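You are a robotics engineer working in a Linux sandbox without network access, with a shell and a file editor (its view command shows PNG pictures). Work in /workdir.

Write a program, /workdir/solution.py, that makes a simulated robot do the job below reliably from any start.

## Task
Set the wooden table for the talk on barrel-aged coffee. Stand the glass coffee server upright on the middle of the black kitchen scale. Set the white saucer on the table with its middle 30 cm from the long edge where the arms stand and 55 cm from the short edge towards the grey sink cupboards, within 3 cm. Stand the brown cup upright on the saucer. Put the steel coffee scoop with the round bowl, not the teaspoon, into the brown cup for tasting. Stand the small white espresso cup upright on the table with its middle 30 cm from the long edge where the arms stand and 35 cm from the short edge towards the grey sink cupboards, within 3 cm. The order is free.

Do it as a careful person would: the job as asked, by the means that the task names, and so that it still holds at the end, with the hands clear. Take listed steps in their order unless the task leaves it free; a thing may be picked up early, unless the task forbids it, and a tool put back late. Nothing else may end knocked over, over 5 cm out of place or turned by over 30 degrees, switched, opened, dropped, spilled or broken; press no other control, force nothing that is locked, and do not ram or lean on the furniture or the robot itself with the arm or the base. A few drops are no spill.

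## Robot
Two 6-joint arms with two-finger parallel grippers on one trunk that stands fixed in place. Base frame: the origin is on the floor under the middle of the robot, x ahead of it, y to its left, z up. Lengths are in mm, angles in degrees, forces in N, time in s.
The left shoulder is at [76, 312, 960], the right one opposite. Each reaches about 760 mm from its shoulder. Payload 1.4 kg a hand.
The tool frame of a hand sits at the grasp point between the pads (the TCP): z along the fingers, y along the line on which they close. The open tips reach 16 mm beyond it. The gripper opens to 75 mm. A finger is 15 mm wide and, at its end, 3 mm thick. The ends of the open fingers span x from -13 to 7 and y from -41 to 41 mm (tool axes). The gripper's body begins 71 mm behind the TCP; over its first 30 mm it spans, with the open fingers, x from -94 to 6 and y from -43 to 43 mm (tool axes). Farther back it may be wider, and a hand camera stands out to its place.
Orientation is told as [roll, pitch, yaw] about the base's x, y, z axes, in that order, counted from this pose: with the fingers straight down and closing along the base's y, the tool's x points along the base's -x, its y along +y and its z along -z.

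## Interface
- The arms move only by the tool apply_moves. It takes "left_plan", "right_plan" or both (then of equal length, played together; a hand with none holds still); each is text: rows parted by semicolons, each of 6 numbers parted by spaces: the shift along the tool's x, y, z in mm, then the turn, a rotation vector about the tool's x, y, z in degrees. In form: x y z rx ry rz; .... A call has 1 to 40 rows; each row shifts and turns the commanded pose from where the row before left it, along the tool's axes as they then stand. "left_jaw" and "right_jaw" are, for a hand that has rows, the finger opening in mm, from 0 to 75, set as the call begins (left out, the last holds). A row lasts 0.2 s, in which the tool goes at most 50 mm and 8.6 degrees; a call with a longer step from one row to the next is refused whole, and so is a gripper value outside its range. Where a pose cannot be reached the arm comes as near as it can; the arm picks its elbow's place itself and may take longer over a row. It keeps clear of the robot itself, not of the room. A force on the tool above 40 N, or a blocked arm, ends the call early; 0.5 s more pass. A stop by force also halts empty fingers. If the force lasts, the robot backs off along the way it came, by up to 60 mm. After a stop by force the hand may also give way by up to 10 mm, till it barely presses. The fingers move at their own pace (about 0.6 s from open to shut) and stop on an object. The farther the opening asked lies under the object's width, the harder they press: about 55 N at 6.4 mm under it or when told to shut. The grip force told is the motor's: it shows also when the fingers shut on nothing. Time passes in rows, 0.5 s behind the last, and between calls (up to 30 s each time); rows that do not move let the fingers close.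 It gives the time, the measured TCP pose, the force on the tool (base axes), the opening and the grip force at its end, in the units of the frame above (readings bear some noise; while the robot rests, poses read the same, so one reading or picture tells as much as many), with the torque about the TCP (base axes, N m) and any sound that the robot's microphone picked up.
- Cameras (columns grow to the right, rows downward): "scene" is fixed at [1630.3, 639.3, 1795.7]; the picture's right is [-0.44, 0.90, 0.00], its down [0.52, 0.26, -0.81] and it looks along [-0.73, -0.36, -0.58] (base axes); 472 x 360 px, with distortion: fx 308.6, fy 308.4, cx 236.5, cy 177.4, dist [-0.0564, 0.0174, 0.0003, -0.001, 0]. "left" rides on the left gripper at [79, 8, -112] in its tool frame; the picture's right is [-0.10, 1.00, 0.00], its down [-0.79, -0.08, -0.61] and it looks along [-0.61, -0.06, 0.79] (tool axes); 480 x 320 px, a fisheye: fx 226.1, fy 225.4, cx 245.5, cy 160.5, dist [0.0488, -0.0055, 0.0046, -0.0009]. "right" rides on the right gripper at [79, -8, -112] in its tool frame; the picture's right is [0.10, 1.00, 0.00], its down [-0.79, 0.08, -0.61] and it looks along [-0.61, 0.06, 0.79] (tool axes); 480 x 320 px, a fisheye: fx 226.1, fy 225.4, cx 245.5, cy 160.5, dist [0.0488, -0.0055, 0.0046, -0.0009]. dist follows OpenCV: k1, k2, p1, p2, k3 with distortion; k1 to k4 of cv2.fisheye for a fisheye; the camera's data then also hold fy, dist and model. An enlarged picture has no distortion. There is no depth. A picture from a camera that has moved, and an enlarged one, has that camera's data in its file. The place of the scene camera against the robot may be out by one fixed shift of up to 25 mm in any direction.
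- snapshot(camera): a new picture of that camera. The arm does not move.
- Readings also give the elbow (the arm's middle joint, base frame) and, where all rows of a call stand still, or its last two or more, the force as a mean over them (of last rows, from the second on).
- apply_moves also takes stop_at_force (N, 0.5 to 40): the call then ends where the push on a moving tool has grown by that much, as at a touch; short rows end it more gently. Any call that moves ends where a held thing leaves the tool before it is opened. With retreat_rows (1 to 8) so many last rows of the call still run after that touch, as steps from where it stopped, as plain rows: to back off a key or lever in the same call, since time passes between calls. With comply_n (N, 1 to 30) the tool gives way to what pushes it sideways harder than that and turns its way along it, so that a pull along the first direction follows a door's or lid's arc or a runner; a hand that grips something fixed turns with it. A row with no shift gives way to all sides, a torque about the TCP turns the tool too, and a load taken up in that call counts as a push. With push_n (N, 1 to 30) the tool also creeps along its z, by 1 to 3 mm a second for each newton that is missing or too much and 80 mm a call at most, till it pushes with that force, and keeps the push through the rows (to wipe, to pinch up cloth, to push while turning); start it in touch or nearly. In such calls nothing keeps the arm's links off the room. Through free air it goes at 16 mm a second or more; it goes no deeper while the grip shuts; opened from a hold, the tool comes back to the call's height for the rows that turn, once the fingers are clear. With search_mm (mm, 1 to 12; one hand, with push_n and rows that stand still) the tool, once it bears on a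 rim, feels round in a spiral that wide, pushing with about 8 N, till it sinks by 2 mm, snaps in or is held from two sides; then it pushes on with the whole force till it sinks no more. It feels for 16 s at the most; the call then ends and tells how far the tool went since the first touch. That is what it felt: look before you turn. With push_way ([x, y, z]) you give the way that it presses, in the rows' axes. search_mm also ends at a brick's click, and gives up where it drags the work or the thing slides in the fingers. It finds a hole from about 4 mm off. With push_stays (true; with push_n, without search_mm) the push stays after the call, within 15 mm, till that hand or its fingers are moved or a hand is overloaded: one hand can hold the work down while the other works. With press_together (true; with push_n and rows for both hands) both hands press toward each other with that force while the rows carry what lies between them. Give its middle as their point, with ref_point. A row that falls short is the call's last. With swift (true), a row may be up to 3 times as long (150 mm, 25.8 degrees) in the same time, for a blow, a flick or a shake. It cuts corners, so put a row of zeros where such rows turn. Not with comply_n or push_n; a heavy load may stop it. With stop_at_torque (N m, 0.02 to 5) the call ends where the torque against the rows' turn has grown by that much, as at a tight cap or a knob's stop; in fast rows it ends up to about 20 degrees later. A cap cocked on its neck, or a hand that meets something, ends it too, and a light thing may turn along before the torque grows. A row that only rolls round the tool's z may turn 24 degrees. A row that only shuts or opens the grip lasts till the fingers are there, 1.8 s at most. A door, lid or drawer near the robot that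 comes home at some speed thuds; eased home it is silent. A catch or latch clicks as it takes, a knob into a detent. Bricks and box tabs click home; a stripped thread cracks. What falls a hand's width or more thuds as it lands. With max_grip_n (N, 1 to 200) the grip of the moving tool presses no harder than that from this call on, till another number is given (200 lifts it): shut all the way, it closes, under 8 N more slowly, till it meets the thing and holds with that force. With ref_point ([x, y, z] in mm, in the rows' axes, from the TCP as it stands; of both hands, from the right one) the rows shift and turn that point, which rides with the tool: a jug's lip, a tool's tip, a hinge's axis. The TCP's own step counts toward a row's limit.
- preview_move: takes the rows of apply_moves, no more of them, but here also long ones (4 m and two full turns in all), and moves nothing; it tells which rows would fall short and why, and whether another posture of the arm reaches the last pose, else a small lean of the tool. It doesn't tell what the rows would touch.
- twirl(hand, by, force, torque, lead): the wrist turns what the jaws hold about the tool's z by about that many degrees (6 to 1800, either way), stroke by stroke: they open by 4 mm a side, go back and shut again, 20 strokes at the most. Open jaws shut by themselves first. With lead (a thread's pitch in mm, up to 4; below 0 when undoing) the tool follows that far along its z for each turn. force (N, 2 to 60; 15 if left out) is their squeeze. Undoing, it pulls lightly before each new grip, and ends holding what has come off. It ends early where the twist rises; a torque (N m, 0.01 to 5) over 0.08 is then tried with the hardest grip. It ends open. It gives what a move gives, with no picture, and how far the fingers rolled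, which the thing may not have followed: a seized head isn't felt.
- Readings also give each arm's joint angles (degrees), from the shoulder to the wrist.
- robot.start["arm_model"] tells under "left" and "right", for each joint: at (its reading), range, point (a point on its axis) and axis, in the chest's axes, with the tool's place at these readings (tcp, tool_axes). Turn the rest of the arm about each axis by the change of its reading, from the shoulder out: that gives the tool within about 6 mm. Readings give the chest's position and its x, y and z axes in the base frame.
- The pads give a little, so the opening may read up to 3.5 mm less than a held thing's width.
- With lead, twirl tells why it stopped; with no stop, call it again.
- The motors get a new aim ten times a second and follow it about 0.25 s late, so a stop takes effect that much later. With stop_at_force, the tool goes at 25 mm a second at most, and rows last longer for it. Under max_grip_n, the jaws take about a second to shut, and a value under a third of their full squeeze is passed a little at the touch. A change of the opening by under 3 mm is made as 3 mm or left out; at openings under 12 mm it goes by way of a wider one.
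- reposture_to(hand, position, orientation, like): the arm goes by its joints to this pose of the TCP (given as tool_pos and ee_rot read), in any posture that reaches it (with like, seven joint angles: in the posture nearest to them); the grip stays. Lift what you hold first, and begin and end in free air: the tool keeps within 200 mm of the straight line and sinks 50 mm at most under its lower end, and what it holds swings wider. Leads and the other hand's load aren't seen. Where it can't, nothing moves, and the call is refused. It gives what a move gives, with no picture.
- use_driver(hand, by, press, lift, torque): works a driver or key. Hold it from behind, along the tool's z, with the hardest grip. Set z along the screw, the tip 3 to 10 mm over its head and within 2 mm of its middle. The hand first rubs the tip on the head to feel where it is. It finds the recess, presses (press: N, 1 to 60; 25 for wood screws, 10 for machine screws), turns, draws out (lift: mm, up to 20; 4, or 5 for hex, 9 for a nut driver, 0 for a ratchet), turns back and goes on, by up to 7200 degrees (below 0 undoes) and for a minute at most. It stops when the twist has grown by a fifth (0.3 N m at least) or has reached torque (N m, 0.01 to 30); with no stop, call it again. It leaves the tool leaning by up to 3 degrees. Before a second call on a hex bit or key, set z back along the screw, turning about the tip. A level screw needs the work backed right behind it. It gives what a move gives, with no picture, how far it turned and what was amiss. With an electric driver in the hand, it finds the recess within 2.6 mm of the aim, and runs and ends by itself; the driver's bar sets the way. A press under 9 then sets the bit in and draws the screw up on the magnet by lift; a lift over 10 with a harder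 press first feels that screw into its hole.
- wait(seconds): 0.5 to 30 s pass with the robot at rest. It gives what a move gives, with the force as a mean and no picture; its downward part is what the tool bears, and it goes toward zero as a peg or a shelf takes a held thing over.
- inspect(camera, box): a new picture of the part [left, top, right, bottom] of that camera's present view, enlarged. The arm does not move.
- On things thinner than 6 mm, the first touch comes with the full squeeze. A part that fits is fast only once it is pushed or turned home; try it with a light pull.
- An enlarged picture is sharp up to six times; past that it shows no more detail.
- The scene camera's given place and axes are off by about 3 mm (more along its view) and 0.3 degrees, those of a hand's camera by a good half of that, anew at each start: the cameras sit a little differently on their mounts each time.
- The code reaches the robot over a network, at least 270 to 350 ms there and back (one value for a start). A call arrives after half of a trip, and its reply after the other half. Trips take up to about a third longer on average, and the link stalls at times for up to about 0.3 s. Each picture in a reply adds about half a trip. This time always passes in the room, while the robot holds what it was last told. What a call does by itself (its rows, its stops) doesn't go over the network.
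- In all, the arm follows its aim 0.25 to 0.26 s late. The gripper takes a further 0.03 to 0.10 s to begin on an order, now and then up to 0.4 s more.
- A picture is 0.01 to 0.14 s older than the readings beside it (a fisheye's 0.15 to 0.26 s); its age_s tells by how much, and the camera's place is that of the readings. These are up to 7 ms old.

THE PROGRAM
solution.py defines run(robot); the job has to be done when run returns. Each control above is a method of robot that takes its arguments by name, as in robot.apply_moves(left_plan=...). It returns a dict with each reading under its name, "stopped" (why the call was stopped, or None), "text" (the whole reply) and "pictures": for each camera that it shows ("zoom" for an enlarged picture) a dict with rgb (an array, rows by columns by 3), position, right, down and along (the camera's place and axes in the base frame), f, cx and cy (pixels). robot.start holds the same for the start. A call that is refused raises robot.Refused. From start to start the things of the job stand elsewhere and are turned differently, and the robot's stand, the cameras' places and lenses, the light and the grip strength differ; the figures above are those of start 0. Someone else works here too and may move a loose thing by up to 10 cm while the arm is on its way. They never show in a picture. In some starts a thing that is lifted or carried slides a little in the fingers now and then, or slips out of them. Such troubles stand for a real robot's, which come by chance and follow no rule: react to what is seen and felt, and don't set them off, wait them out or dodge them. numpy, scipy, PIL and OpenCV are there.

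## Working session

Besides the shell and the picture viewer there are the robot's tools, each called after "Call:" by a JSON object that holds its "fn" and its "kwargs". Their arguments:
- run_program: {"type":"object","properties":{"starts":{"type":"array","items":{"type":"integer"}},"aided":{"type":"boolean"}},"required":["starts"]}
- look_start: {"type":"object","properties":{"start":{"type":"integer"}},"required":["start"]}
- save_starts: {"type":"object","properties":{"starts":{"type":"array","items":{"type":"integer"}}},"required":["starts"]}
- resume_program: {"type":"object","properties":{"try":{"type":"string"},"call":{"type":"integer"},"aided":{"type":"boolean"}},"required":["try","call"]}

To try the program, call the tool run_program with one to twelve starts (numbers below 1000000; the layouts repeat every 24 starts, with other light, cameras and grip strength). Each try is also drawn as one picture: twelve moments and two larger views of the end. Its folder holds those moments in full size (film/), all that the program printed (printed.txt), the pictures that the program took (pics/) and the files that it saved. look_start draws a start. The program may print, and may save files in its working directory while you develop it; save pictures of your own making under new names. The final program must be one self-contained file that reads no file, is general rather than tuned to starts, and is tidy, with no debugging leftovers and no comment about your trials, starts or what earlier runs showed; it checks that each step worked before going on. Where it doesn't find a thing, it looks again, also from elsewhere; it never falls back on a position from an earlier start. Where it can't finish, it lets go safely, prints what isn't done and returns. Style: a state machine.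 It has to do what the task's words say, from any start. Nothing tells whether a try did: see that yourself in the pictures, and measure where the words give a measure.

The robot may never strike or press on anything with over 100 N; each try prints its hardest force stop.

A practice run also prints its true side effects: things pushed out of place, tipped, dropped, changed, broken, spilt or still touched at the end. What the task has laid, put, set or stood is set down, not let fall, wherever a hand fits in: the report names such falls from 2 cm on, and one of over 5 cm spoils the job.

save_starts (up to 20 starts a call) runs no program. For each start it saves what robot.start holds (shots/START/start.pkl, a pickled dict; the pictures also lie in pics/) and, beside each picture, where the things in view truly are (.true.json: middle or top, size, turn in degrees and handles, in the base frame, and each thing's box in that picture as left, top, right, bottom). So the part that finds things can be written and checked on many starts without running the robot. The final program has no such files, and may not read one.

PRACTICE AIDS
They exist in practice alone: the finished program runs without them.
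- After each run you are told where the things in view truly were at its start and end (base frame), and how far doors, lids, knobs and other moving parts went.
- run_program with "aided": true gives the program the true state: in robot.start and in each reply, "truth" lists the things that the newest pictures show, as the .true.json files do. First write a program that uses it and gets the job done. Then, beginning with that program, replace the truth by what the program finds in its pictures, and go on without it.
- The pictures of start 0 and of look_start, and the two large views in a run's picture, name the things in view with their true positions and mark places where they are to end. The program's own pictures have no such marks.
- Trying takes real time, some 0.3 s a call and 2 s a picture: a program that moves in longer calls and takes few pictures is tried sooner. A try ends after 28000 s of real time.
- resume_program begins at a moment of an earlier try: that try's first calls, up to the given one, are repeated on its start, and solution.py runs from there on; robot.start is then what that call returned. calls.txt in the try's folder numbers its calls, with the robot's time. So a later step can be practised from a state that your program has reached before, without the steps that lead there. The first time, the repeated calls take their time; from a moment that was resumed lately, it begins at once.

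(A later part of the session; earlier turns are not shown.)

```bash
cd /workdir; cat src/00_head.py src/10_arm.py src/25_grips.py src/40_rig.py
```

```text
"""Set the table for the coffee talk.

The work is done in the table frame: x, y as in the robot's base frame, z above the table top,
in mm and degrees.  The scene camera is fitted to the table's edges and maps the wood grain.
The hand cameras find their true place on that map, which corrects the soft arms' readings.
A state machine then moves one thing at a time and checks each step by sight and by feel.
"""
import contextlib
import copy
import itertools
from dataclasses import dataclass, field, replace
from enum import Enum

import cv2
import numpy as np
from scipy.ndimage import maximum_filter1d
from scipy.spatial.transform import Rotation

TABLE_HEIGHT = 900.0
TABLE_SIZE = np.array([1000.0, 1200.0])
TABLE_THICKNESS = 40.0
HANDS = ("left", "right")


# ---------------------------------------------------------------- geometry

def shift(x=0.0, y=0.0, z=0.0):
    """Translation as a 4x4 pose; arrays give a stack of poses."""
    x, y, z = np.broadcast_arrays(x, y, z)
    pose = np.tile(np.eye(4), x.shape + (1, 1))
    pose[..., 0, 3], pose[..., 1, 3], pose[..., 2, 3] = x, y, z
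    return pose


def turn(axis, degrees):
    """Rotation about "x", "y" or "z" as a 4x4 pose; an array gives a stack of poses."""
    angle = np.radians(degrees)
    i, j = {"x": (1, 2), "y": (2, 0), "z": (0, 1)}[axis]
    pose = np.tile(np.eye(4), np.shape(angle) + (1, 1))
    pose[..., i, i] = pose[..., j, j] = np.cos(angle)
    pose[..., j, i] = np.sin(angle)
    pose[..., i, j] = -np.sin(angle)
    return pose


def apply(pose, points):
    """Points (m, 3) under a pose or a stack of poses."""
    return points @ np.swapaxes(pose[..., :3, :3], -1, -2) + pose[..., None, :3, 3]


def nudge(pose, change):
    """The pose shifted by change[:3] and turned about itself by change[3:], in table axes."""
    change = np.asarray(change, float)
    moved = np.array(np.broadcast_to(pose, change.shape[:-1] + (4, 4)))
    moved[..., :3, :3] = Rotation.from_rotvec(change[..., 3:], degrees=True).as_matrix() @ pose[:3, :3]
    moved[..., :3, 3] += change[..., :3]
    return moved


def difference(start, end):
    """The change with which nudge() leads from start to end."""
    spin = Rotation.from_matrix(end[..., :3, :3] @ np.swapaxes(start[..., :3, :3], -1, -2))
    return np.concatenate([end[..., :3, 3] - start[..., :3, 3], spin.as_rotvec(degrees=True)], -1)


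def norm(vectors):
    return np.linalg.norm(vectors, axis=-1)


def wrap(degrees):
    return (degrees + 180.0) % 360.0 - 180.0


def heading(vector):
    return np.degrees(np.arctan2(vector[..., 1], vector[..., 0]))


def level_under(pose):
    """The pose on the table top that lies under this one and heads the same way."""
    return shift(*pose[:2, 3]) @ turn("z", heading(pose[:, 0]))


def grid(*axes):
    """All combinations of the values, one flat array for each axis."""
    return [values.ravel() for values in np.meshgrid(*axes, indexing="ij")]


def ring(radius, height, angles):
    angles = np.radians(angles)
    return np.stack([radius * np.cos(angles), radius * np.sin(angles), np.full(len(angles), height)], -1)


DOWN = turn("y", 180.0)


# ---------------------------------------------------------------- the arms

UPPER_ARM, FOREARM, FOREARM_RISE, WRIST = 264.0, 245.0, 60.0, 74.0
TOOL_OFFSET = np.array([44.0, 0.0, 166.3])
JOINT_LOW = np.array([-147.0, -87.0, -70.0, -87.0, -87.0, -117.0])
JOINT_HIGH = np.array([147.0, 117.0, 84.0, 87.0, 87.0, 117.0])
STIFFNESS = np.array([80.0, 100.0, 90.0, 10.0, 10.0, 10.0])
ERROR_SPREAD = np.array([1.0, 1.0, 1.0, 3.0, 3.0, 4.0, 15.0, 15.0, 5.0])
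NO_LOAD = np.zeros(4)


def link_frames(side, joints):
    """Frames of shoulder, elbow, wrist pitch, wrist yaw and tool; side is 1 left, -1 right."""
    q = np.moveaxis(joints, -1, 0)
    shoulder = shift(60.0, 300.0 * side, 960.0 - TABLE_HEIGHT) @ turn("z", q[0]) @ shift(20.0) @ turn("y", q[1])
    elbow = shoulder @ shift(z=UPPER_ARM) @ turn("y", q[2])
    pitch = elbow @ shift(FOREARM, 0.0, FOREARM_RISE) @ turn("y", q[3])
    yaw = pitch @ shift(WRIST) @ turn("z", q[4])
    tool = yaw @ turn("x", q[5]) @ turn("y", 90.0) @ shift(*TOOL_OFFSET)
    return shoulder, elbow, pitch, yaw, tool


def solve_joints(side, tool):
    """Joint angles for tool poses; the elbow is stretched where the arm is too short."""
    wrist = tool[..., :3, 3] - tool[..., :3, :3] @ TOOL_OFFSET - [60.0, 300.0 * side, 960.0 - TABLE_HEIGHT]
    swing = heading(wrist)
    rest = turn("z", -swing) @ tool @ turn("y", -90.0)
    pitch = np.arctan2(-rest[..., 2, 0], rest[..., 0, 0])
    yaw = np.arcsin(np.clip(rest[..., 1, 0], -1.0, 1.0))
    roll = np.arctan2(-rest[..., 1, 2], rest[..., 1, 1])
    out = norm(wrist[..., :2]) - 20.0 - WRIST * np.cos(pitch)
    up = wrist[..., 2] + WRIST * np.sin(pitch)
    span, lower = np.hypot(out, up), np.hypot(FOREARM, FOREARM_RISE)
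    bend = np.arccos(np.minimum((UPPER_ARM ** 2 + span ** 2 - lower ** 2) / (2 * UPPER_ARM * span), 1.0))
    lean = np.arctan2(out, up) - bend
    slope = np.arctan2(FOREARM_RISE, FOREARM) - np.arctan2(up - UPPER_ARM * np.cos(lean), out - UPPER_ARM * np.sin(lean))
    return np.stack([swing, *np.degrees([lean, slope - lean, pitch - slope, yaw, roll])], -1)


def gripper_parts(gap):
    """Points on the edges of the two fingers and of the gripper's body, in the tool frame."""
    finger = np.array([(x, gap / 2 + y, z) for xs, thickness, z in (((-8.0, 7.0), 3.5, 17.0), ((-90.0, 7.0), 24.0, -58.0),
                                                                    ((-90.0, 7.0), 24.0, -71.0))
                       for x in xs for y in (0.0, thickness)])
    body = np.stack(grid([-94.0, 6.0], [-50.0, 50.0], [-62.0, -125.0]), -1)
    return [np.linspace(corners[:, None], corners[None], 8).reshape(-1, 3)
            for corners in (finger, finger * [1, -1, 1], body)]


class Arm:
    """One arm: its readings, its commanded pose, and how its true pose differs from the readings."""

    def __init__(self, robot, hand):
        self.hand = hand
        self.side = 1.0 if hand == "left" else -1.0
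        self.take_readings(robot.start)
        self.start_afresh()
        self.mount = np.linalg.inv(self.read_pose) @ camera_pose(robot.start["pictures"][hand])
        self.error = np.zeros(9)
        self.sightings = []
        self.sags_far = False

    def start_afresh(self):
        """Take the measured pose for the commanded one."""
        self.command, self.aim = self.read_pose, self.joints
        self.bias, self.load = np.zeros(6), NO_LOAD

    def take_readings(self, reply):
        roll, pitch, yaw = reply[f"{self.hand}_ee_rot"]
        place = np.array(reply[f"{self.hand}_tool_pos"]) - [0.0, 0.0, TABLE_HEIGHT]
        self.read_pose = shift(*place) @ turn("z", yaw) @ turn("y", pitch) @ turn("x", roll) @ DOWN
        self.readings = list(reply[f"{self.hand}_joint angles"])
        q, side = self.readings, self.side
        self.joints = np.array([-side * q[0], q[1], q[3] - 90.0, q[4], side * (q[5] - 90.0), -side * q[6]])
        self.gap = reply[f"{self.hand}_finger_gap"]

    def joints_of(self, shot):
        """The joint readings that belong to a picture of the hand camera."""
        return solve_joints(self.side, camera_pose(shot) @ np.linalg.inv(self.mount))

    def frames(self, joints, error=None):
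        """True link frames at these joint readings."""
        error = self.error if error is None else error
        return [shift(*error[6:]) @ frame for frame in link_frames(self.side, joints + error[:6])]

    def pose(self, joints=None):
        return self.frames(self.joints if joints is None else joints)[-1]

    def solve(self, pose):
        """Joint readings at which the tool truly has this pose."""
        return solve_joints(self.side, shift(*-self.error[6:]) @ pose) - self.error[:6]

    def solve_near(self, pose, most_lean=9.0):
        """Like solve, but the tool leans forward where the wrist cannot bend further down."""
        joints, leaned, lean = self.solve(pose), np.array(pose), 0.0
        for _ in range(3):
            lean = np.clip(lean + 0.8 * (joints[..., 3] - JOINT_HIGH[3] + 3.0), 0.0, most_lean)
            if not np.any(lean):
                break
            swing = joints[..., 0]
            leaned[..., :3, :3] = (turn("z", swing) @ turn("y", -lean) @ turn("z", -swing) @ pose)[..., :3, :3]
            joints = self.solve(leaned)
        return joints

    def learn(self, joints, camera, spread):
        """Fit the joint and base errors to all measured poses of the hand camera, trusting outliers less."""
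        floor = np.diag(np.array([1.0, 1.0, 1.0, 0.2, 0.2, 0.2]) ** 2)
        self.sightings.append((joints, camera, np.linalg.inv(4.0 * spread + floor)))
        joints, cameras, sureness = (np.array(values) for values in zip(*self.sightings))
        for tolerance in (1000.0, 100.0, 30.0, 10.0, 10.0, 10.0):
            poses = [self.frames(joints, self.error + step)[-1] @ self.mount
                     for step in np.vstack([np.zeros(9), 0.1 * np.eye(9)])]
            slope = np.stack([difference(poses[0], moved) for moved in poses[1:]], -1) / 0.1
            miss = difference(poses[0], cameras)
            weight = 1.0 / (1.0 + np.einsum("ni,nij,nj->n", miss, sureness, miss) / tolerance)
            trusted = np.einsum("n,nik,nij->nkj", weight, slope, sureness)
            self.error = self.error + np.linalg.solve(
                np.einsum("nkj,njl->kl", trusted, slope) + np.diag(ERROR_SPREAD ** -2.0),
                np.einsum("nkj,nj->k", trusted, miss) - self.error / ERROR_SPREAD ** 2)

    def sag(self, joints, loads):
        """What the joints give under loads: weight times its centre (x, y, z, 1) in the tool frame."""
        heights = link_frames(self.side, joints[:, None] + 0.1 * np.vstack([np.zeros(6), np.eye(6)]))[-1][..., 2, :]
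        energy = np.einsum("nki,ni->nk", heights, loads) / 1000.0
        return np.degrees((energy[:, 1:] - energy[:, :1]) / np.radians(0.1) / STIFFNESS)

    def command_rows(self, path):
        """Rows for apply_moves through these joint angles; the commanded pose moves on to their end."""
        rows = []
        for pose in link_frames(self.side, path)[-1]:
            step = np.round(difference(np.eye(4), np.linalg.inv(self.command) @ pose), 2)
            rows.append(" ".join(f"{value:.2f}" for value in step))
            self.command = self.command @ nudge(np.eye(4), step)
        return ";".join(rows)


def pace(side, waypoints, step):
    """Joint angles for each row along the waypoints, at most step mm apart, easing in and out."""
    knots = np.arange(len(waypoints))
    fine = np.linspace(0, knots[-1], 24 * knots[-1] + 1)
    joints = np.stack([np.interp(fine, knots, values) for values in waypoints.T], -1)
    poses = link_frames(side, joints)[-1]
    change = difference(poses[:-1], poses[1:])
    length = np.r_[0.0, np.cumsum(np.maximum(norm(change[:, :3]), 5.7 * norm(change[:, 3:])) + 1e-6)]
    speeds = np.ones(1)
    while speeds.sum() * step < length[-1]:
        count = np.arange(len(speeds) + 1)
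        speeds = np.minimum(1.0, 0.4 * (1 + np.minimum(count, count[::-1])))
    along = np.cumsum(speeds) / speeds.sum() * length[-1]
    return np.stack([np.interp(along, length, values) for values in joints.T], -1)


# ---------------------------------------------------------------- ways to hold the things

@dataclass
class Grips:
    """Ways to hold a thing: tool poses in its frame, at the hold and just before it, and their costs.

    The first `sliding` of them are too weak to lift it, and only slide it over the table.
    """
    holds: np.ndarray
    entries: np.ndarray
    costs: np.ndarray
    opening: float
    sliding: int = 0


def leaning(tilt, lowest=None):
    """Tool pose with the fingers tilted from the vertical towards +x, their lowest corner at a height."""
    angle = np.radians(tilt)
    height = 0.0 if lowest is None else lowest + 16.0 * np.cos(angle) + 7.0 * abs(np.sin(angle))
    return shift(z=height) @ turn("y", -np.asarray(tilt)) @ DOWN


def wall_grips(radius, height, flare, depth):
    """A cup is pinched by its wall, away from the handle, with the fingers tilted along the wall."""
    around, way, tilt = grid(np.arange(60.0, 301.0, 15.0), [-90.0, 90.0], [0.0, 15.0, 30.0, 40.0, 48.0, 56.0])
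    wall = turn("z", around) @ shift(radius, 0.0, height) @ turn("y", flare) @ turn("z", way)
    holds = wall @ shift(-9.0 * (1.0 - tilt / 50.0)) @ leaning(tilt, -depth)
    return Grips(holds, shift(z=depth + 18.0) @ holds, 0.2 * ((tilt - 30.0) / 26.0) ** 2, 34.0)


def rim_grips():
    """The saucer is pinched by its rim, one finger under it, with the fingers along its slope."""
    around, roll = grid(np.arange(0.0, 360.0, 7.5), [-90.0, 90.0])
    hold = leaning(62.0) @ turn("z", roll)
    return Grips(turn("z", around) @ shift(-62.0, 0.0, 23.0) @ hold,
                 turn("z", around) @ shift(-102.0, 0.0, 32.0) @ hold, 0.0 * roll, 27.0)


def handle_grips():
    """The server is lifted with one finger through its handle; a pinch across the handle can turn it."""
    tilt, roll, x, z = np.array([(55, 0, 62, 64), (40, 0, 68, 62), (0, 180, 76, 75), (-15, 180, 79, 78),
                                 (-26, 180, 81, 82), (-34, 180, 82, 90), (-41, 180, 79, 96)]).T
    across = shift(x, 0.0, z) @ turn("z", 180.0) @ leaning(tilt) @ turn("z", roll) @ shift(z=-16.0)
    way, skew, slope = grid([-1.0, 1.0], [30.0, 22.0, 14.0, 5.0], [70.0, 67.0])
    tip = shift(np.minimum(14.0, 10.0 + 0.3 * skew), 0.0, -17.0) @ leaning(slope) @ shift(-7.0, 0.0, -16.0)
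    through = shift(79.0, 0.0, 72.0) @ turn("y", -8.0) @ turn("z", way * (90.0 + skew)) @ tip
    holds = np.concatenate([across, through])
    costs = np.r_[1.0 + 0.0 * tilt, ((skew - 16.0) / 13.0) ** 2 + (70.0 - slope) / 6.0]
    return Grips(holds, holds @ shift(z=-48.0), costs, 26.0, sliding=len(across))


def stem_grips():
    """The scoop is held across its handle, near the end, with the fingers' backs clear of its bowl."""
    roll, way, tilt = grid([0.0, -15.0, 15.0], [0.0, 180.0], [-30.0, -15.0, 0.0, 15.0, 30.0, 45.0])
    roll, way, tilt = (values[(way == 0.0) | (tilt > -30.0)] for values in (roll, way, tilt))
    stem = shift(100.0, 0.0, 12.0) @ turn("x", roll) @ turn("z", way)
    holds = stem @ shift(-10.0 * np.sin(np.radians(tilt))) @ leaning(tilt, abs(roll) / 4.0 - 10.5)
    return Grips(holds, holds @ shift(z=-40.0), 0.1 * (tilt / 45.0) ** 2 + abs(roll) / 10.0, 32.0)


# ---------------------------------------------------------------- the robot's controls

HEAVY = 4.0


class Interrupted(Exception):
    """A move was stopped, or a check on the way failed."""


class Rig:
    """Moves the arms and takes pictures whose poses are known in the table frame."""

    def __init__(self, robot):
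        self.robot = robot
        self.arms = [Arm(robot, hand) for hand in HANDS]
        self.overview = None
        self.table = None

    def take_readings(self, reply):
        for arm in self.arms:
            arm.take_readings(reply)

    def move(self, arm, path, step=44.0, jaw=None, bias=None, load=None):
        """Take an arm through a list of joint angles; a new bias or load is blended in on the way."""
        waypoints = np.vstack([arm.aim, path])
        biases = np.linspace(arm.bias, arm.bias if bias is None else bias, len(waypoints))
        loads = np.linspace(arm.load, arm.load if load is None else load, len(waypoints))
        commanded = np.clip(waypoints + biases + arm.sag(waypoints, loads), JOINT_LOW, JOINT_HIGH)
        commanded[0] = solve_joints(arm.side, arm.command)
        rows = pace(arm.side, commanded, step)
        arm.aim, arm.bias, arm.load = waypoints[-1], biases[-1], loads[-1]
        heavy = arm.load[3] > HEAVY
        try:
            stopped = self.step_through(arm, rows[::-2][::-1]) if heavy and arm.sags_far else self.play(arm, rows, jaw)
            if heavy and "blocked" in (stopped or "") and norm((arm.pose() - arm.pose(arm.aim))[:2, 3]) < 35.0:
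                print(f"the {arm.hand} arm sags far under its load")
                arm.sags_far = True
                stopped = self.step_through(arm, np.linspace(arm.joints, rows[-1], 5)[1:])
        except self.robot.Refused as refusal:
            stopped = refusal
        if stopped or abs(arm.joints - arm.aim).max() > 15.0:
            self.halt(arm, stopped or f"the {arm.hand} arm fell short")

    def play(self, arm, rows, jaw):
        """Run through rows of joint angles in one go; tell why that was stopped, if it was."""
        options = {} if jaw is None else {f"{arm.hand}_jaw": float(jaw)}
        for first in range(0, len(rows), 40):
            options[f"{arm.hand}_plan"] = arm.command_rows(rows[first:first + 40])
            reply = self.robot.apply_moves(**options)
            self.take_readings(reply)
            if reply["stopped"] or "out of reach" in reply["text"]:
                return reply["stopped"] or f"the {arm.hand} arm cannot reach its aim"
        return None

    def step_through(self, arm, rows):
        """Like play, but pose by pose: for an arm whose mere sag under a heavy load reads as a block."""
        for pose in link_frames(arm.side, rows)[-1]:
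            arm.command = pose
            angles = Rotation.from_matrix((pose @ DOWN)[:3, :3]).as_euler("xyz", degrees=True)
            reply = self.robot.reposture_to(hand=arm.hand, position=(pose[:3, 3] + [0.0, 0.0, TABLE_HEIGHT]).tolist(),
                                            orientation=angles.tolist(), like=arm.readings)
            self.take_readings(reply)
            if reply["stopped"]:
                return reply["stopped"]
        return None

    def halt(self, arm, reason):
        """Make the pose where a move broke off the commanded one, and report the trouble."""
        arm.start_afresh()
        with contextlib.suppress(self.robot.Refused):
            self.step_through(arm, arm.joints[None])
        raise Interrupted(reason)

    def settle(self, arm, rounds=3):
        """Add to the command until the soft arm stands where it was sent."""
        for _ in range(rounds):
            miss = difference(arm.pose(), arm.pose(arm.aim))
            if norm(miss[:3]) < 1.5 and norm(miss[3:]) < 1.0:
                return
            self.move(arm, [arm.aim], step=15.0, bias=np.clip(arm.bias + 0.8 * (arm.aim - arm.joints), -6.0, 6.0))

    def glide(self, arm, pose, step, most_lean=9.0, **options):
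        """Take the tool along a straight line from where it was last sent to this pose."""
        start = arm.pose(arm.aim)
        line = nudge(start, np.linspace(0.2, 1.0, 5)[:, None] * difference(start, pose))
        self.move(arm, arm.solve_near(line, most_lean), step, **options)

    def jaws(self, arm, opening):
        """Open or shut the fingers and give them time to get there."""
        self.move(arm, [arm.aim], jaw=opening)
        self.move(arm, [arm.aim])

    def find_table(self):
        """Fit the scene camera to the table and map the grain."""
        shot = self.robot.snapshot(camera="scene")["pictures"]["scene"]
        self.overview = Picture(shot, camera_pose(shot))
        self.table = Table(self.overview)
        pictures = self.scan(800.0)
        self.table.fit_edges([self.overview] + pictures)
        self.table.start_map()
        for picture in pictures:
            self.table.add_to_map(picture)

    def enlarge(self, low, high):
        """An enlarged scene picture of the box between two pixels, with the arms left out."""
        height, width = self.overview.visible.shape
        size = np.minimum(np.ceil(high - low), [width, height])
        low = np.clip(np.floor(low), 0, [width, height] - size)
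        reply = self.robot.inspect(camera="scene", box=[int(value) for value in (*low, *(low + size))])
        return Picture(reply["pictures"]["zoom"], self.table.camera).without(
            [body for arm in self.arms for body in arm_outlines(arm)])

    def close_up(self, place, reach=110.0):
        """An enlarged scene picture of what stands around this place."""
        corners = np.stack(grid([-reach, reach], [-reach, reach], [0.0, 130.0]), -1) + [*place, 0.0]
        pixels = self.overview.project(corners, self.table.camera)
        return self.enlarge(pixels.min(0), pixels.max(0))

    def scan(self, depth):
        """Enlarged scene pictures that cover the table up to this far from the arms' edge."""
        x, y = grid(np.arange(-30.0, depth, 30.0), np.arange(-30.0, TABLE_SIZE[1] + 31.0, 30.0))
        pixels = self.overview.project(np.stack([x + self.table.corner[0], y + self.table.corner[1], 0 * x], -1))
        height, width = self.overview.visible.shape
        pixels = pixels[((pixels > 0) & (pixels < [width, height])).all(1)]
        size = np.array([width, height]) * np.clip(self.overview.shot["f"] / 1100.0, 0.2, 0.34)
        pictures = []
        while len(pixels) > 6:
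            top = pixels[:, 1].min()
            low = np.array([pixels[pixels[:, 1] < top + size[1] - 12, 0].min(), top]) - 4
            pictures.append(self.enlarge(low, low + size))
            pixels = pixels[~((pixels > low) & (pixels < low + size - 8)).all(1)]
        return pictures

    def look(self, arm):
        """A picture of the hand camera, with the hand itself left out."""
        return self.hand_picture(arm, self.robot.snapshot(camera=arm.hand)["pictures"][arm.hand])

    @staticmethod
    def hand_picture(arm, shot):
        tool = arm.pose(arm.joints_of(shot))
        return Picture(shot, tool @ arm.mount).without([(apply(tool, part), 0.0) for part in gripper_parts(arm.gap)])

    def calibrate(self, arm, picture):
        """Correct what is known of the arm's true pose by the grain in a picture of its camera."""
        fit = self.table.locate(picture)
        if fit is not None:
            arm.learn(arm.joints_of(picture.shot), *fit)
```

```bash
cd /workdir; cat src/50_plan.py src/55_scene.py
```

```text
# ---------------------------------------------------------------- room to move

def hand_balls(gap):
    """Balls (x, y, z, radius) in the tool frame that fill the fingers, and those that fill the rest."""
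    fingers = [(x, side * (gap / 2 + radius), z, radius)
               for z, radius, xs in ((14.0, 2.0, (-6.0, 5.0)), (-5.0, 4.5, (-25.0, 2.0)),
                                     (-28.0, 8.0, (-48.0, -24.0, -1.0)), (-56.0, 12.0, (-78.0, -42.0, -6.0)))
               for x in xs for side in (-1, 1)]
    rail = [(x, y, -86.0, 18.0) for x in (-78.0, -44.0, -10.0) for y in (-28.0, 28.0)]
    rest = [(-44.0, 0.0, -120.0, 36.0), (-44.0, 0.0, -166.0, 44.0),
            (10.0, 0.0, -120.0, 14.0), (45.0, 0.0, -120.0, 14.0), (84.0, 0.0, -118.0, 27.0)]
    return np.array(fingers), np.array(rail + rest)


UPPER_ARM_BALLS = np.array([(0.0, 0.0, z, 44.0) for z in np.linspace(0.0, UPPER_ARM, 6)])
FOREARM_BALLS = np.array([(x, 0.0, FOREARM_RISE, 40.0) for x in np.linspace(45.0, FOREARM, 5)])


def carry_balls(pose, balls):
    moved = apply(pose, balls[:, :3])
    return np.concatenate([moved, np.broadcast_to(balls[:, 3:], moved.shape[:-1] + (1,))], -1)


def thing_balls(thing):
    points = [ring(radius, height, AROUND[::2]) for radius, height in thing.discs]
    points += [thing.handle[0][::3]] if thing.handle else []
    return np.pad(np.vstack(points), ((0, 0), (0, 1)), constant_values=2.0)


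def block_offsets(thing, points):
    """For each of the thing's blocks, how far beside it and how far above it the points lie, given in its frame."""
    x, y, z = np.moveaxis(points.astype(np.float32), -1, 0)
    for middle, length, width, radius, top in thing.blocks:
        yield np.hypot((abs(x - middle) - length).clip(0.0), (abs(y) - width).clip(0.0)) - radius, z - top


def block_distance(thing, points):
    """Distance of points, given in the thing's frame, from its blocks; below zero inside."""
    return np.min([np.hypot(beside.clip(0.0), above.clip(0.0)) + np.maximum(beside, above).clip(None, 0.0)
                   for beside, above in block_offsets(thing, points)], 0)


def headroom(balls, things, margin):
    """For each set of balls, how high it passes over those things that come within the margin of it."""
    least, radius = np.full(balls.shape[:-2], 200.0), balls[..., 3] + margin
    for thing in things:
        for beside, above in block_offsets(thing, apply(np.linalg.inv(thing.pose), balls[..., :3])):
            dip = np.sqrt((radius ** 2 - beside.clip(0.0) ** 2).clip(0.0)) - margin
            least = np.minimum(least, np.where(beside < radius, above - dip, 200.0).min(-1))
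    return least


def clearance(balls, things):
    """For each set of balls, the least room between it and the things."""
    least = np.full(balls.shape[:-2], 200.0)
    for thing in things:
        distance = block_distance(thing, apply(np.linalg.inv(thing.pose), balls[..., :3]))
        least = np.minimum(least, (distance - balls[..., 3]).min(-1))
    return least


def arm_balls(arm, joints, gap):
    """The fingers' balls, and those of the rest of the hand and of the arm, at these joint readings."""
    shoulder, elbow, _, _, tool = arm.frames(joints)
    fingers, rest = (carry_balls(tool, balls) for balls in hand_balls(gap))
    return fingers, np.concatenate([rest, carry_balls(elbow, FOREARM_BALLS), carry_balls(shoulder, UPPER_ARM_BALLS)], -2)


def arm_outlines(arm):
    """Convex bodies, as (points, margin), that cover the arm where it stands."""
    parts = [(apply(arm.pose(), part), 3.0) for part in gripper_parts(arm.gap)]
    return parts + [(ball[None, :3], ball[3] + 3.0) for ball in arm_balls(arm, arm.joints, arm.gap)[1]]


def arm_clearance(arm, joints, gap, things, touched=()):
    """Room between the arm and the things, the table and itself; the fingers may touch some things."""
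    fingers, rest = arm_balls(arm, joints, gap)
    camera, upper_arm = rest[..., 10:11, :], rest[..., -len(UPPER_ARM_BALLS):, :]
    own = (norm(upper_arm[..., :3] - camera[..., :3]) - upper_arm[..., 3] - camera[..., 3]).min(-1)
    table = np.where((rest[..., :11, 2] - rest[..., :11, 3]).min(-1) < 0.0, 0.0, 200.0)
    return np.min([own, table, clearance(rest, things),
                   clearance(fingers, [thing for thing in things if thing not in touched])], 0)


def slack(joints):
    """Degrees that are left to the nearest joint limit or to a nearly stretched elbow."""
    left = np.minimum(joints - JOINT_LOW, JOINT_HIGH - joints).min(-1)
    return np.minimum(left + 1.0, 0.6 * (joints[..., 2] - JOINT_LOW[2] - 8.0))


def shortfall(value, least, ample):
    """A cost that is 0 at an ample value, 1 at the least one and infinite below."""
    return np.where(value < least, np.inf, ((ample - value).clip(0.0) / (ample - least)) ** 2)


def raised(joints, degrees):
    return joints - np.multiply.outer(degrees, [0.0, 1.0, 0.0, 0.0, 0.0, 0.0])


def hovering(joints):
    """The posture from which the hand comes down to this one."""
    return raised(joints, 7.0)


def route(arm, start, end, gap, things):
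    """Waypoints for an empty hand from one posture to another, clear of the things."""
    ways = [np.array([start, (2 * start + end) / 3, (start + 2 * end) / 3, end])]
    for first, last in itertools.product((0.0, 12.0, 24.0, 36.0), repeat=2):
        ways.append(np.array([start, raised(start, first), raised(end, last), end]))
    ways = np.array(ways)
    share = np.linspace(0.1, 0.9, 7)[:, None, None, None]
    samples = ways[:, :-1] * (1 - share) + ways[:, 1:] * share
    lowest = arm_balls(arm, samples, gap)[0][..., 2].min(-1)
    room = np.minimum(arm_clearance(arm, samples, gap, things), lowest)
    length = abs(np.diff(ways, axis=1)).max(-1).sum(-1)
    best = np.argmin((((60.0 - room).clip(0.0) / 30.0) ** 4).mean((0, 2)) + length / 200.0)
    return ways[best, 1:]


# ---------------------------------------------------------------- planning one thing's way

@dataclass
class Transfer:
    """One pick and place: who holds the thing how, where it goes by which poses, and how far it has got."""
    thing: Thing
    arm: Arm
    grip: int
    start: np.ndarray
    goal: np.ndarray
    way: np.ndarray
    cost: float
    gap: float = None
    passed: int = 0
    returning: bool = False
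    lowering: bool = False

    @property
    def hold(self):
        return self.thing.grips.holds[self.grip]

    @property
    def entry(self):
        return self.thing.grips.entries[self.grip]

    @property
    def slides(self):
        return self.grip < self.thing.grips.sliding

    @property
    def load(self):
        centre = np.linalg.inv(self.hold) @ [0.0, 0.0, 0.4 * self.thing.discs[-1][1], 1.0]
        return NO_LOAD if self.slides else self.thing.weight * centre

    def stretch_end(self):
        """Where on the way to stop next: a little further on, or where it has risen to pass over something."""
        ahead = self.way[self.passed:]
        length = np.cumsum(norm(np.diff((ahead @ self.hold)[:, :3, 3], axis=0)))
        risen = self.thing.upright & (ahead[1:, 2, 3] > max(ahead[0, 2, 3] + 3.0, ahead[:, 2, 3].max() - 5.0))
        return self.passed + 1 + int(np.argmax((length > 65.0) | (length >= length[-1]) | risen))


def hold_costs(arm, thing, poses, others, support=None):
    """Costs, by pose of the thing and by grip, of coming to it and holding it there."""
    grips = thing.grips
    tools = poses[:, None] @ grips.holds
    held = arm.solve(tools)
    costs = shortfall(slack(held), 1.0, 14.0)
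    costs[poses[:, 2, 3] > 3.0, :grips.sliding] = np.inf
    reached = np.nonzero(np.isfinite(costs))
    entered = arm.solve_near(poses[reached[0]] @ grips.entries[reached[1]])
    joints = np.stack([held[reached], entered, hovering(entered)])
    room = arm_clearance(arm, joints, grips.opening, others, [support]).min(0, initial=200.0)
    costs[reached] += shortfall(room, 8.0, 40.0) + shortfall(slack(entered), 0.0, 3.0)
    return costs


def run_up(goals):
    """Poses from which the scoop comes to its goals in the cup bowl first, starting outside the saucer."""
    back = ring(1.0, 0.0, np.ravel(heading(goals[..., :3, 0]))).reshape(goals.shape[:-2] + (3,))
    return shift(*np.moveaxis(np.multiply.outer(np.linspace(125.0, 0.0, 8), back), -1, 0)) @ goals


def footprint_room(thing, poses, others):
    """Room between the thing at these poses and the others, as seen from above."""
    return clearance(carry_balls(poses, thing_balls(thing)) * [1.0, 1.0, 0.0, 1.0], others)


def lines_between(arm, thing, hold, goal):
    """Straight and bowed lines of poses from where the thing is to the goal, and their costs."""
    share = np.linspace(0.0, 1.0, 25)
    change = difference(thing.pose, goal)
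    if thing.upright:
        line = nudge(thing.pose, share[:, None] * change)
    else:
        joints = arm.solve_near(np.array([thing.pose, goal]) @ hold)
        line = arm.pose(joints[0] + share[:, None] * (joints[1] - joints[0])) @ np.linalg.inv(hold)
    side, bow, peak = (np.r_[straight, values] for straight, values
                       in zip((0.0, 0.0, 0.5), grid([-1.0, 1.0], [40.0, 85.0, 140.0, 220.0], [0.25, 0.5, 0.75])))
    arch = np.sin(np.pi / 2 * np.minimum(share / peak[:, None], (1.0 - share) / (1.0 - peak[:, None])))
    aside = (side * bow)[:, None] * arch / (norm(change[:2]) + 20.0)
    return shift(-aside * change[1], aside * change[0]) @ line, bow / 400.0


def skimming(arm, thing, hold, ways, others, margin):
    """The ways with each pose just high enough to pass over the table and over what is within the margin."""
    body = carry_balls(ways, thing_balls(thing))
    balls = np.concatenate([body, *arm_balls(arm, arm.solve_near(ways @ hold), 10.0)], -2)
    rise = thing.lift - np.minimum(body[..., 2].min(-1), headroom(balls, others, margin))
    height = maximum_filter1d(ways[..., 2, 3] + rise, 3)
    return shift(z=height - ways[..., 2, 3]) @ ways


def best_way(arm, thing, grip, goal, others, table):
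    """The cheapest way on which this arm can carry the thing, and its cost; low ways are the cheap ones."""
    hold = thing.grips.holds[grip]
    ending = goal[None] if thing.upright or goal[2, 3] < 3.0 else run_up(goal)
    ways, costs = lines_between(arm, thing, hold, ending[0])
    if not thing.upright:
        costs = costs + 6.0 * (1.0 - footprint_room(thing, ways, others) / 25.0).clip(0.0, 1.0).mean(1)
    ways = np.concatenate([ways, np.tile(ending[1:], (len(ways), 1, 1, 1))], 1)
    if grip >= thing.grips.sliding:
        ways = np.concatenate([skimming(arm, thing, hold, ways, others, margin) for margin in (8.0, 18.0)])
        costs = np.tile(costs, 2)
    joints, body = arm.solve_near(ways @ hold), carry_balls(ways, thing_balls(thing))
    risk = shortfall(thing.highest - body[..., 2].min(-1), 0.0, thing.highest - thing.lift)
    costs = costs + 0.5 * shortfall(slack(joints).min(1), 0.0, 10.0) + 0.5 * risk.max(1) + 2.0 * risk.mean(1)
    usable = np.isfinite(costs) & (abs(np.diff(joints, axis=1)).max((1, 2)) < 30.0)
    usable &= table.margin(ways[..., :3, 3]).min(1) > min(25.0, table.margin(thing.place) - 10.0)
    if not usable.any():
        return None, np.inf
    room = np.minimum(arm_clearance(arm, joints[usable], 10.0, others), clearance(body[usable], others))
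    costs = costs[usable] + shortfall(room.min(1), 7.0, 20.0)
    return ways[usable][np.argmin(costs)], costs.min()


def way_back(transfer, others):
    """The transfer that leads back along the way it came, to the nearest spot where the thing can stand."""
    thing, arm = transfer.thing, transfer.arm
    way = transfer.way[transfer.passed::-1]
    spots = shift(z=-way[:, 2, 3]) @ way
    room = np.minimum(clearance(carry_balls(spots, thing_balls(thing)), others),
                      arm_clearance(arm, arm.solve_near(spots @ transfer.hold), thing.grips.opening, others))
    goal = transfer.start
    if thing.upright and room.max() > 7.0:
        stop = int(np.argmax(room > min(15.0, room.max() - 1.0)))
        way, goal = way[:stop + 1], spots[stop]
    if not transfer.slides:
        way = skimming(arm, thing, transfer.hold, way, others, 8.0)
    return replace(transfer, goal=goal, way=way, passed=0, returning=True)


def best_transfer(arms, table, thing, goals, goal_costs, around, support=None):
    """The best single pick and place of the thing to one of the goal poses, or None."""
    others = [other for other in around if other.rests_on is not thing]
    if not len(goals) or any(other.upright and other.rests_on is thing for other in around):
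        return None
    options = []
    for arm in arms:
        pick = hold_costs(arm, thing, thing.pose[None], around, thing.rests_on)[0] + thing.grips.costs
        if np.isfinite(pick).any():
            swing = abs(difference(thing.pose, goals)[:, 5]) if thing.upright else 0.0
            costs = hold_costs(arm, thing, goals, others, support) + pick + (goal_costs + swing / 400.0)[:, None]
            order = np.argsort(costs, axis=None)[:60]
            options += [(costs.flat[k], arm, *np.unravel_index(k, costs.shape)) for k in order if np.isfinite(costs.flat[k])]
    best = None
    for count, (cost, arm, goal, grip) in enumerate(sorted(options, key=lambda option: option[0])):
        if best is not None and (cost > best.cost or count > 25):
            break
        way, more = best_way(arm, thing, grip, goals[goal], others, table)
        if cost + more < (np.inf if best is None else best.cost):
            best = Transfer(thing, arm, grip, thing.pose, goals[goal], way, cost + more)
    return best


def free_spots(table, thing, others, kept_free=()):
    """Poses on the bare table where the thing can wait, clear of the others and of the given balls."""
    yaws = np.arange(0.0, 360.0, 30.0) if thing.handle else [0.0]
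    x, y, yaw = grid(np.arange(60.0, 360.0, 50.0), np.arange(100.0, TABLE_SIZE[1] - 99.0, 50.0), yaws)
    spots = shift(x + table.corner[0], y + table.corner[1]) @ turn("z", yaw)
    balls = carry_balls(spots, thing_balls(thing))
    room = np.minimum(clearance(balls, others), table.margin(balls).min(-1) + 10.0)
    if len(kept_free):
        inside = block_distance(thing, apply(np.linalg.inv(spots), kept_free[:, :3])) - kept_free[:, 3]
        room = np.minimum(room, inside.min(-1))
    costs = shortfall(room, 25.0, 60.0) + norm(spots[:, :2, 3] - thing.place) / 500.0
    keep = np.argsort(costs)[:min(np.isfinite(costs).sum(), 60000 // len(thing.grips.holds))]
    return spots[keep], costs[keep]


def best_relay(arms, table, thing, goals, goal_costs, others, support):
    """The best move to a spot from which new grips, or the other arm, lead on to the goal; or None."""
    spots, costs = free_spots(table, thing, others)
    if not len(spots) or not len(goals):
        return None
    holds = np.hstack([hold_costs(arm, thing, spots, others) + thing.grips.costs / 2 for arm in arms])
    finish = np.hstack([hold_costs(arm, thing, goals, others, support) + thing.grips.costs / 2 for arm in arms])
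    onward = (holds + (finish + goal_costs[:, None]).min(0)).min(1, initial=np.inf)
    onward = np.minimum(onward, (holds + (holds + (costs + onward)[:, None]).min(0, initial=np.inf)).min(1) + 3.0)
    useful = np.isfinite(onward)
    return best_transfer(arms, table, thing, spots[useful], (costs + 1.5 * onward)[useful], others)


def swept_balls(transfer):
    """Balls that fill the room which a transfer takes up."""
    arm, thing = transfer.arm, transfer.thing
    ends = np.array([thing.pose, transfer.goal])
    poses = np.concatenate([ends, transfer.way[::3]])
    joints = arm.solve_near(np.concatenate([poses @ transfer.hold, ends @ transfer.entry]))
    balls = np.concatenate([part.reshape(-1, 4) for part in (*arm_balls(arm, joints, thing.grips.opening),
                                                             carry_balls(poses, thing_balls(thing)))])
    return balls[balls[:, 2] - balls[:, 3] < 150.0]


# ---------------------------------------------------------------- what stands where

REACH_DEPTH = 640.0
SURELY_SEEN, PLAINLY_SEEN, CLEARLY_SEEN, BARELY_SEEN, FAINTLY_SEEN = 0.9, 0.7, 0.55, 0.38, 0.25
STAYED = 14.0


def outline(thing, margin):
    return apply(thing.pose, thing_balls(thing)[:, :3]), margin


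def stack_under(thing):
    """What the thing rests on, what that rests on, and so on."""
    return [] if thing.rests_on is None else [thing.rests_on] + stack_under(thing.rests_on)


def shows_its_turn(thing, pose, pictures):
    """Whether the parts that tell how the thing is turned are seen at this pose."""
    agreement, seen = tally(turn_votes, thing, pose[None], pictures)
    return bool(np.all(agreement > 0.35 * np.maximum(seen, 0.4)))


def agreement_in_view(thing, pose, pictures):
    """How well those parts of the thing that are in view agree with this pose."""
    agreement, seen = np.array(tally(body_votes, thing, pose[None], pictures))[:, 0]
    if thing.handle or thing.faces:
        agreement, seen = np.array(tally(turn_votes, thing, pose[None], pictures))[:, 0] + [agreement, seen]
    return agreement / (seen + 0.03)


def holds_something(cup, picture):
    """Whether the picture looks well into the cup and shows more there than its plain white inside."""
    mouth = apply(cup.pose, np.vstack([ring(radius, 58.0, np.arange(0.0, 360.0, 4.0)) for radius in range(4, 35, 2)]))
    pixels, distance = picture.project(mouth[None]), picture.range_of(mouth.mean(0))
    if picture.sample(picture.visible, pixels).min() < 0.99 or picture.pose[2, 3] - mouth[0, 2] < 0.45 * distance:
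        return False
    light, millimetre = picture.channels["light"], picture.shot["f"] / distance
    detail = abs(blur(light, 1.5 * millimetre) - blur(light, 5.0 * millimetre))
    return np.quantile(picture.sample(detail, pixels), 0.9) > 0.075


class Scene:
    """The things on the table, and the search for them in pictures."""

    def __init__(self, rig):
        self.rig = rig
        self.things = make_things()
        self.missed = []

    def known(self, *without):
        return [thing for thing in self.things if thing.pose is not None and thing not in without]

    def obstacles(self, *without):
        """What the arms keep clear of: the known things, and the lost ones where they were last seen."""
        return self.known(*without) + [replace(thing, pose=thing.lost_at) for thing in self.things
                                       if thing.pose is None and thing.lost_at is not None]

    def put(self, thing, pose):
        """Note a thing's new pose, or None if it is lost; what rests on it has gone along."""
        if thing.pose is not None and pose is None:
            thing.lost_at = thing.pose
        elif thing.pose is not None:
            for other in self.known():
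                if thing in stack_under(other):
                    other.pose = shift(*(pose - thing.pose)[:3, 3]) @ other.pose
        seated = pose is not None and pose[2, 3] > 3.0 and (thing.upright or pose[2, 0] > 0.25)
        thing.pose, thing.rests_on = pose, thing.belongs_on if seated else None

    def in_front_of(self, thing, picture):
        """The others that are nearer to the camera, without those under or on the thing."""
        return [other for other in self.known(thing, *stack_under(thing)) if thing not in stack_under(other)
                and picture.range_of(other.pose[:3, 3]) < picture.range_of(thing.pose[:3, 3])]

    def views_of(self, thing, pictures):
        """The pictures without what stands on the thing or in front of it."""
        on_top = [other for other in self.known() if thing in stack_under(other)]
        return [picture.without([outline(other, 2.0) for other in on_top + self.in_front_of(thing, picture)])
                for picture in pictures if picture.shows(thing.pose[:3, 3], 250.0)] or pictures[:1]

    def search(self, thing, pictures, reach=None):
        """The thing's best pose and likeness, on the bare table or where it belongs, within reach of its last place."""
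        x, y = grid(np.arange(15.0, REACH_DEPTH, 6.0), np.arange(15.0, TABLE_SIZE[1] - 10.0, 6.0))
        places = np.stack([x, y, 0 * x], -1) + [*self.rig.table.corner, 0.0]
        if reach:
            places = places[norm(places[:, :2] - thing.place) < reach]
        beside = [other for other in self.known(thing) if thing not in (other.belongs_on, *stack_under(other))]
        levels = [places[clearance(np.pad(places, ((0, 0), (0, 1)))[:, None], beside) > 10.0]]
        support = thing.belongs_on
        if support in self.known() and support.seat:
            seat = support.seat_point
            levels.append(places[norm(places[:, :2] - seat[:2]) < support.seat[1]] + [0.0, 0.0, seat[2]])
        return max([search(thing, pictures, level) for level in levels if len(level)],
                   key=lambda found: found[1], default=(thing.pose, 0.0))

    def sight(self, thing, pictures):
        """The thing's pose, at its last place or within a push of it; None if it is seen to be gone."""
        views = self.views_of(thing, pictures)
        here, score = polish(thing, thing.pose, views)
        hidden = tally(body_votes, thing, thing.pose[None], views)[1] < 0.5
        if score < SURELY_SEEN or thing.faces:
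            other, better = self.search(thing, views, reach=130.0 if score < PLAINLY_SEEN else 40.0)
            if norm(other[:2, 3] - thing.place) > STAYED:
                telling = agreement_in_view(thing, other, views) > agreement_in_view(thing, here, views) + 0.1
            else:
                telling = shows_its_turn(thing, other, views)
            if telling and better > max(score + 0.15, PLAINLY_SEEN if hidden else CLEARLY_SEEN):
                return other
        if score > BARELY_SEEN and not (hidden and norm(here[:2, 3] - thing.place) > STAYED):
            return here
        return thing.pose if hidden else None

    def lies_in_cup(self, thing, hand_views):
        cup = thing.belongs_on
        return cup.pose is not None and any(
            holds_something(cup, view.without([outline(other, 2.0) for other in self.in_front_of(cup, view)]))
            for view in [self.rig.close_up(cup.place)] + hand_views)

    def find(self, thing, pictures, hand_views):
        """The pose of a thing that is not at its last place, or None; a fallen scoop may lie aslant."""
        pose, score = self.search(thing, pictures)
        if score > (BARELY_SEEN if thing.upright else CLEARLY_SEEN):
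            return pose
        if thing.upright or thing.lost_at is None or thing.belongs_on.pose is None:
            return None
        others = [outline(other, 2.0) for other in self.known(thing)]
        views = [picture.without(others) for picture in pictures if picture.shows(thing.lost_at[:3, 3], 200.0)]
        (propped, propped_score), (inside, inside_score) = search_aslant(thing, views or pictures[:1])
        if inside_score > max(propped_score, CLEARLY_SEEN) and self.lies_in_cup(thing, hand_views):
            return inside
        return propped if propped_score > PLAINLY_SEEN else None

    def survey(self, hand_views):
        """Find every thing; tell whether each one was seen, and near its last place."""
        pictures = self.rig.scan(REACH_DEPTH) + hand_views
        as_expected = True
        for thing in self.things:
            if not thing.upright and thing.rests_on:
                if self.lies_in_cup(thing, hand_views):
                    continue
                if not hand_views:
                    return False
                self.put(thing, None)
            pose = None if thing.pose is None else self.sight(thing, pictures)
            as_expected &= pose is not None and pose is not thing.pose and norm(pose[:2, 3] - thing.place) < 25.0
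            self.put(thing, self.find(thing, pictures, hand_views) if pose is None else pose)
        return as_expected

    def notice_moves(self, place, held=None):
        """Whether something around this place no longer stands where it stood; its new pose is noted.

        A thing that is not seen anywhere counts only once, as it may just be hard to make out beside the arm.
        """
        picture = self.rig.close_up(place, 220.0).without([outline(held, 14.0)] if held else [])
        moved = False
        for thing in self.known(held):
            if (thing.upright or not (held or thing.rests_on)) and picture.shows(thing.pose[:3, 3], 100.0):
                pose = self.sight(thing, [picture])
                if pose is None and thing.upright and thing not in self.missed:
                    print(f"the {thing.name} is not seen in its place")
                    self.missed.append(thing)
                    moved = True
                elif pose is not None and norm(pose[:2, 3] - thing.place) > STAYED:
                    print(f"the {thing.name} has been moved")
                    self.put(thing, pose)
                    moved = True
        return moved
```

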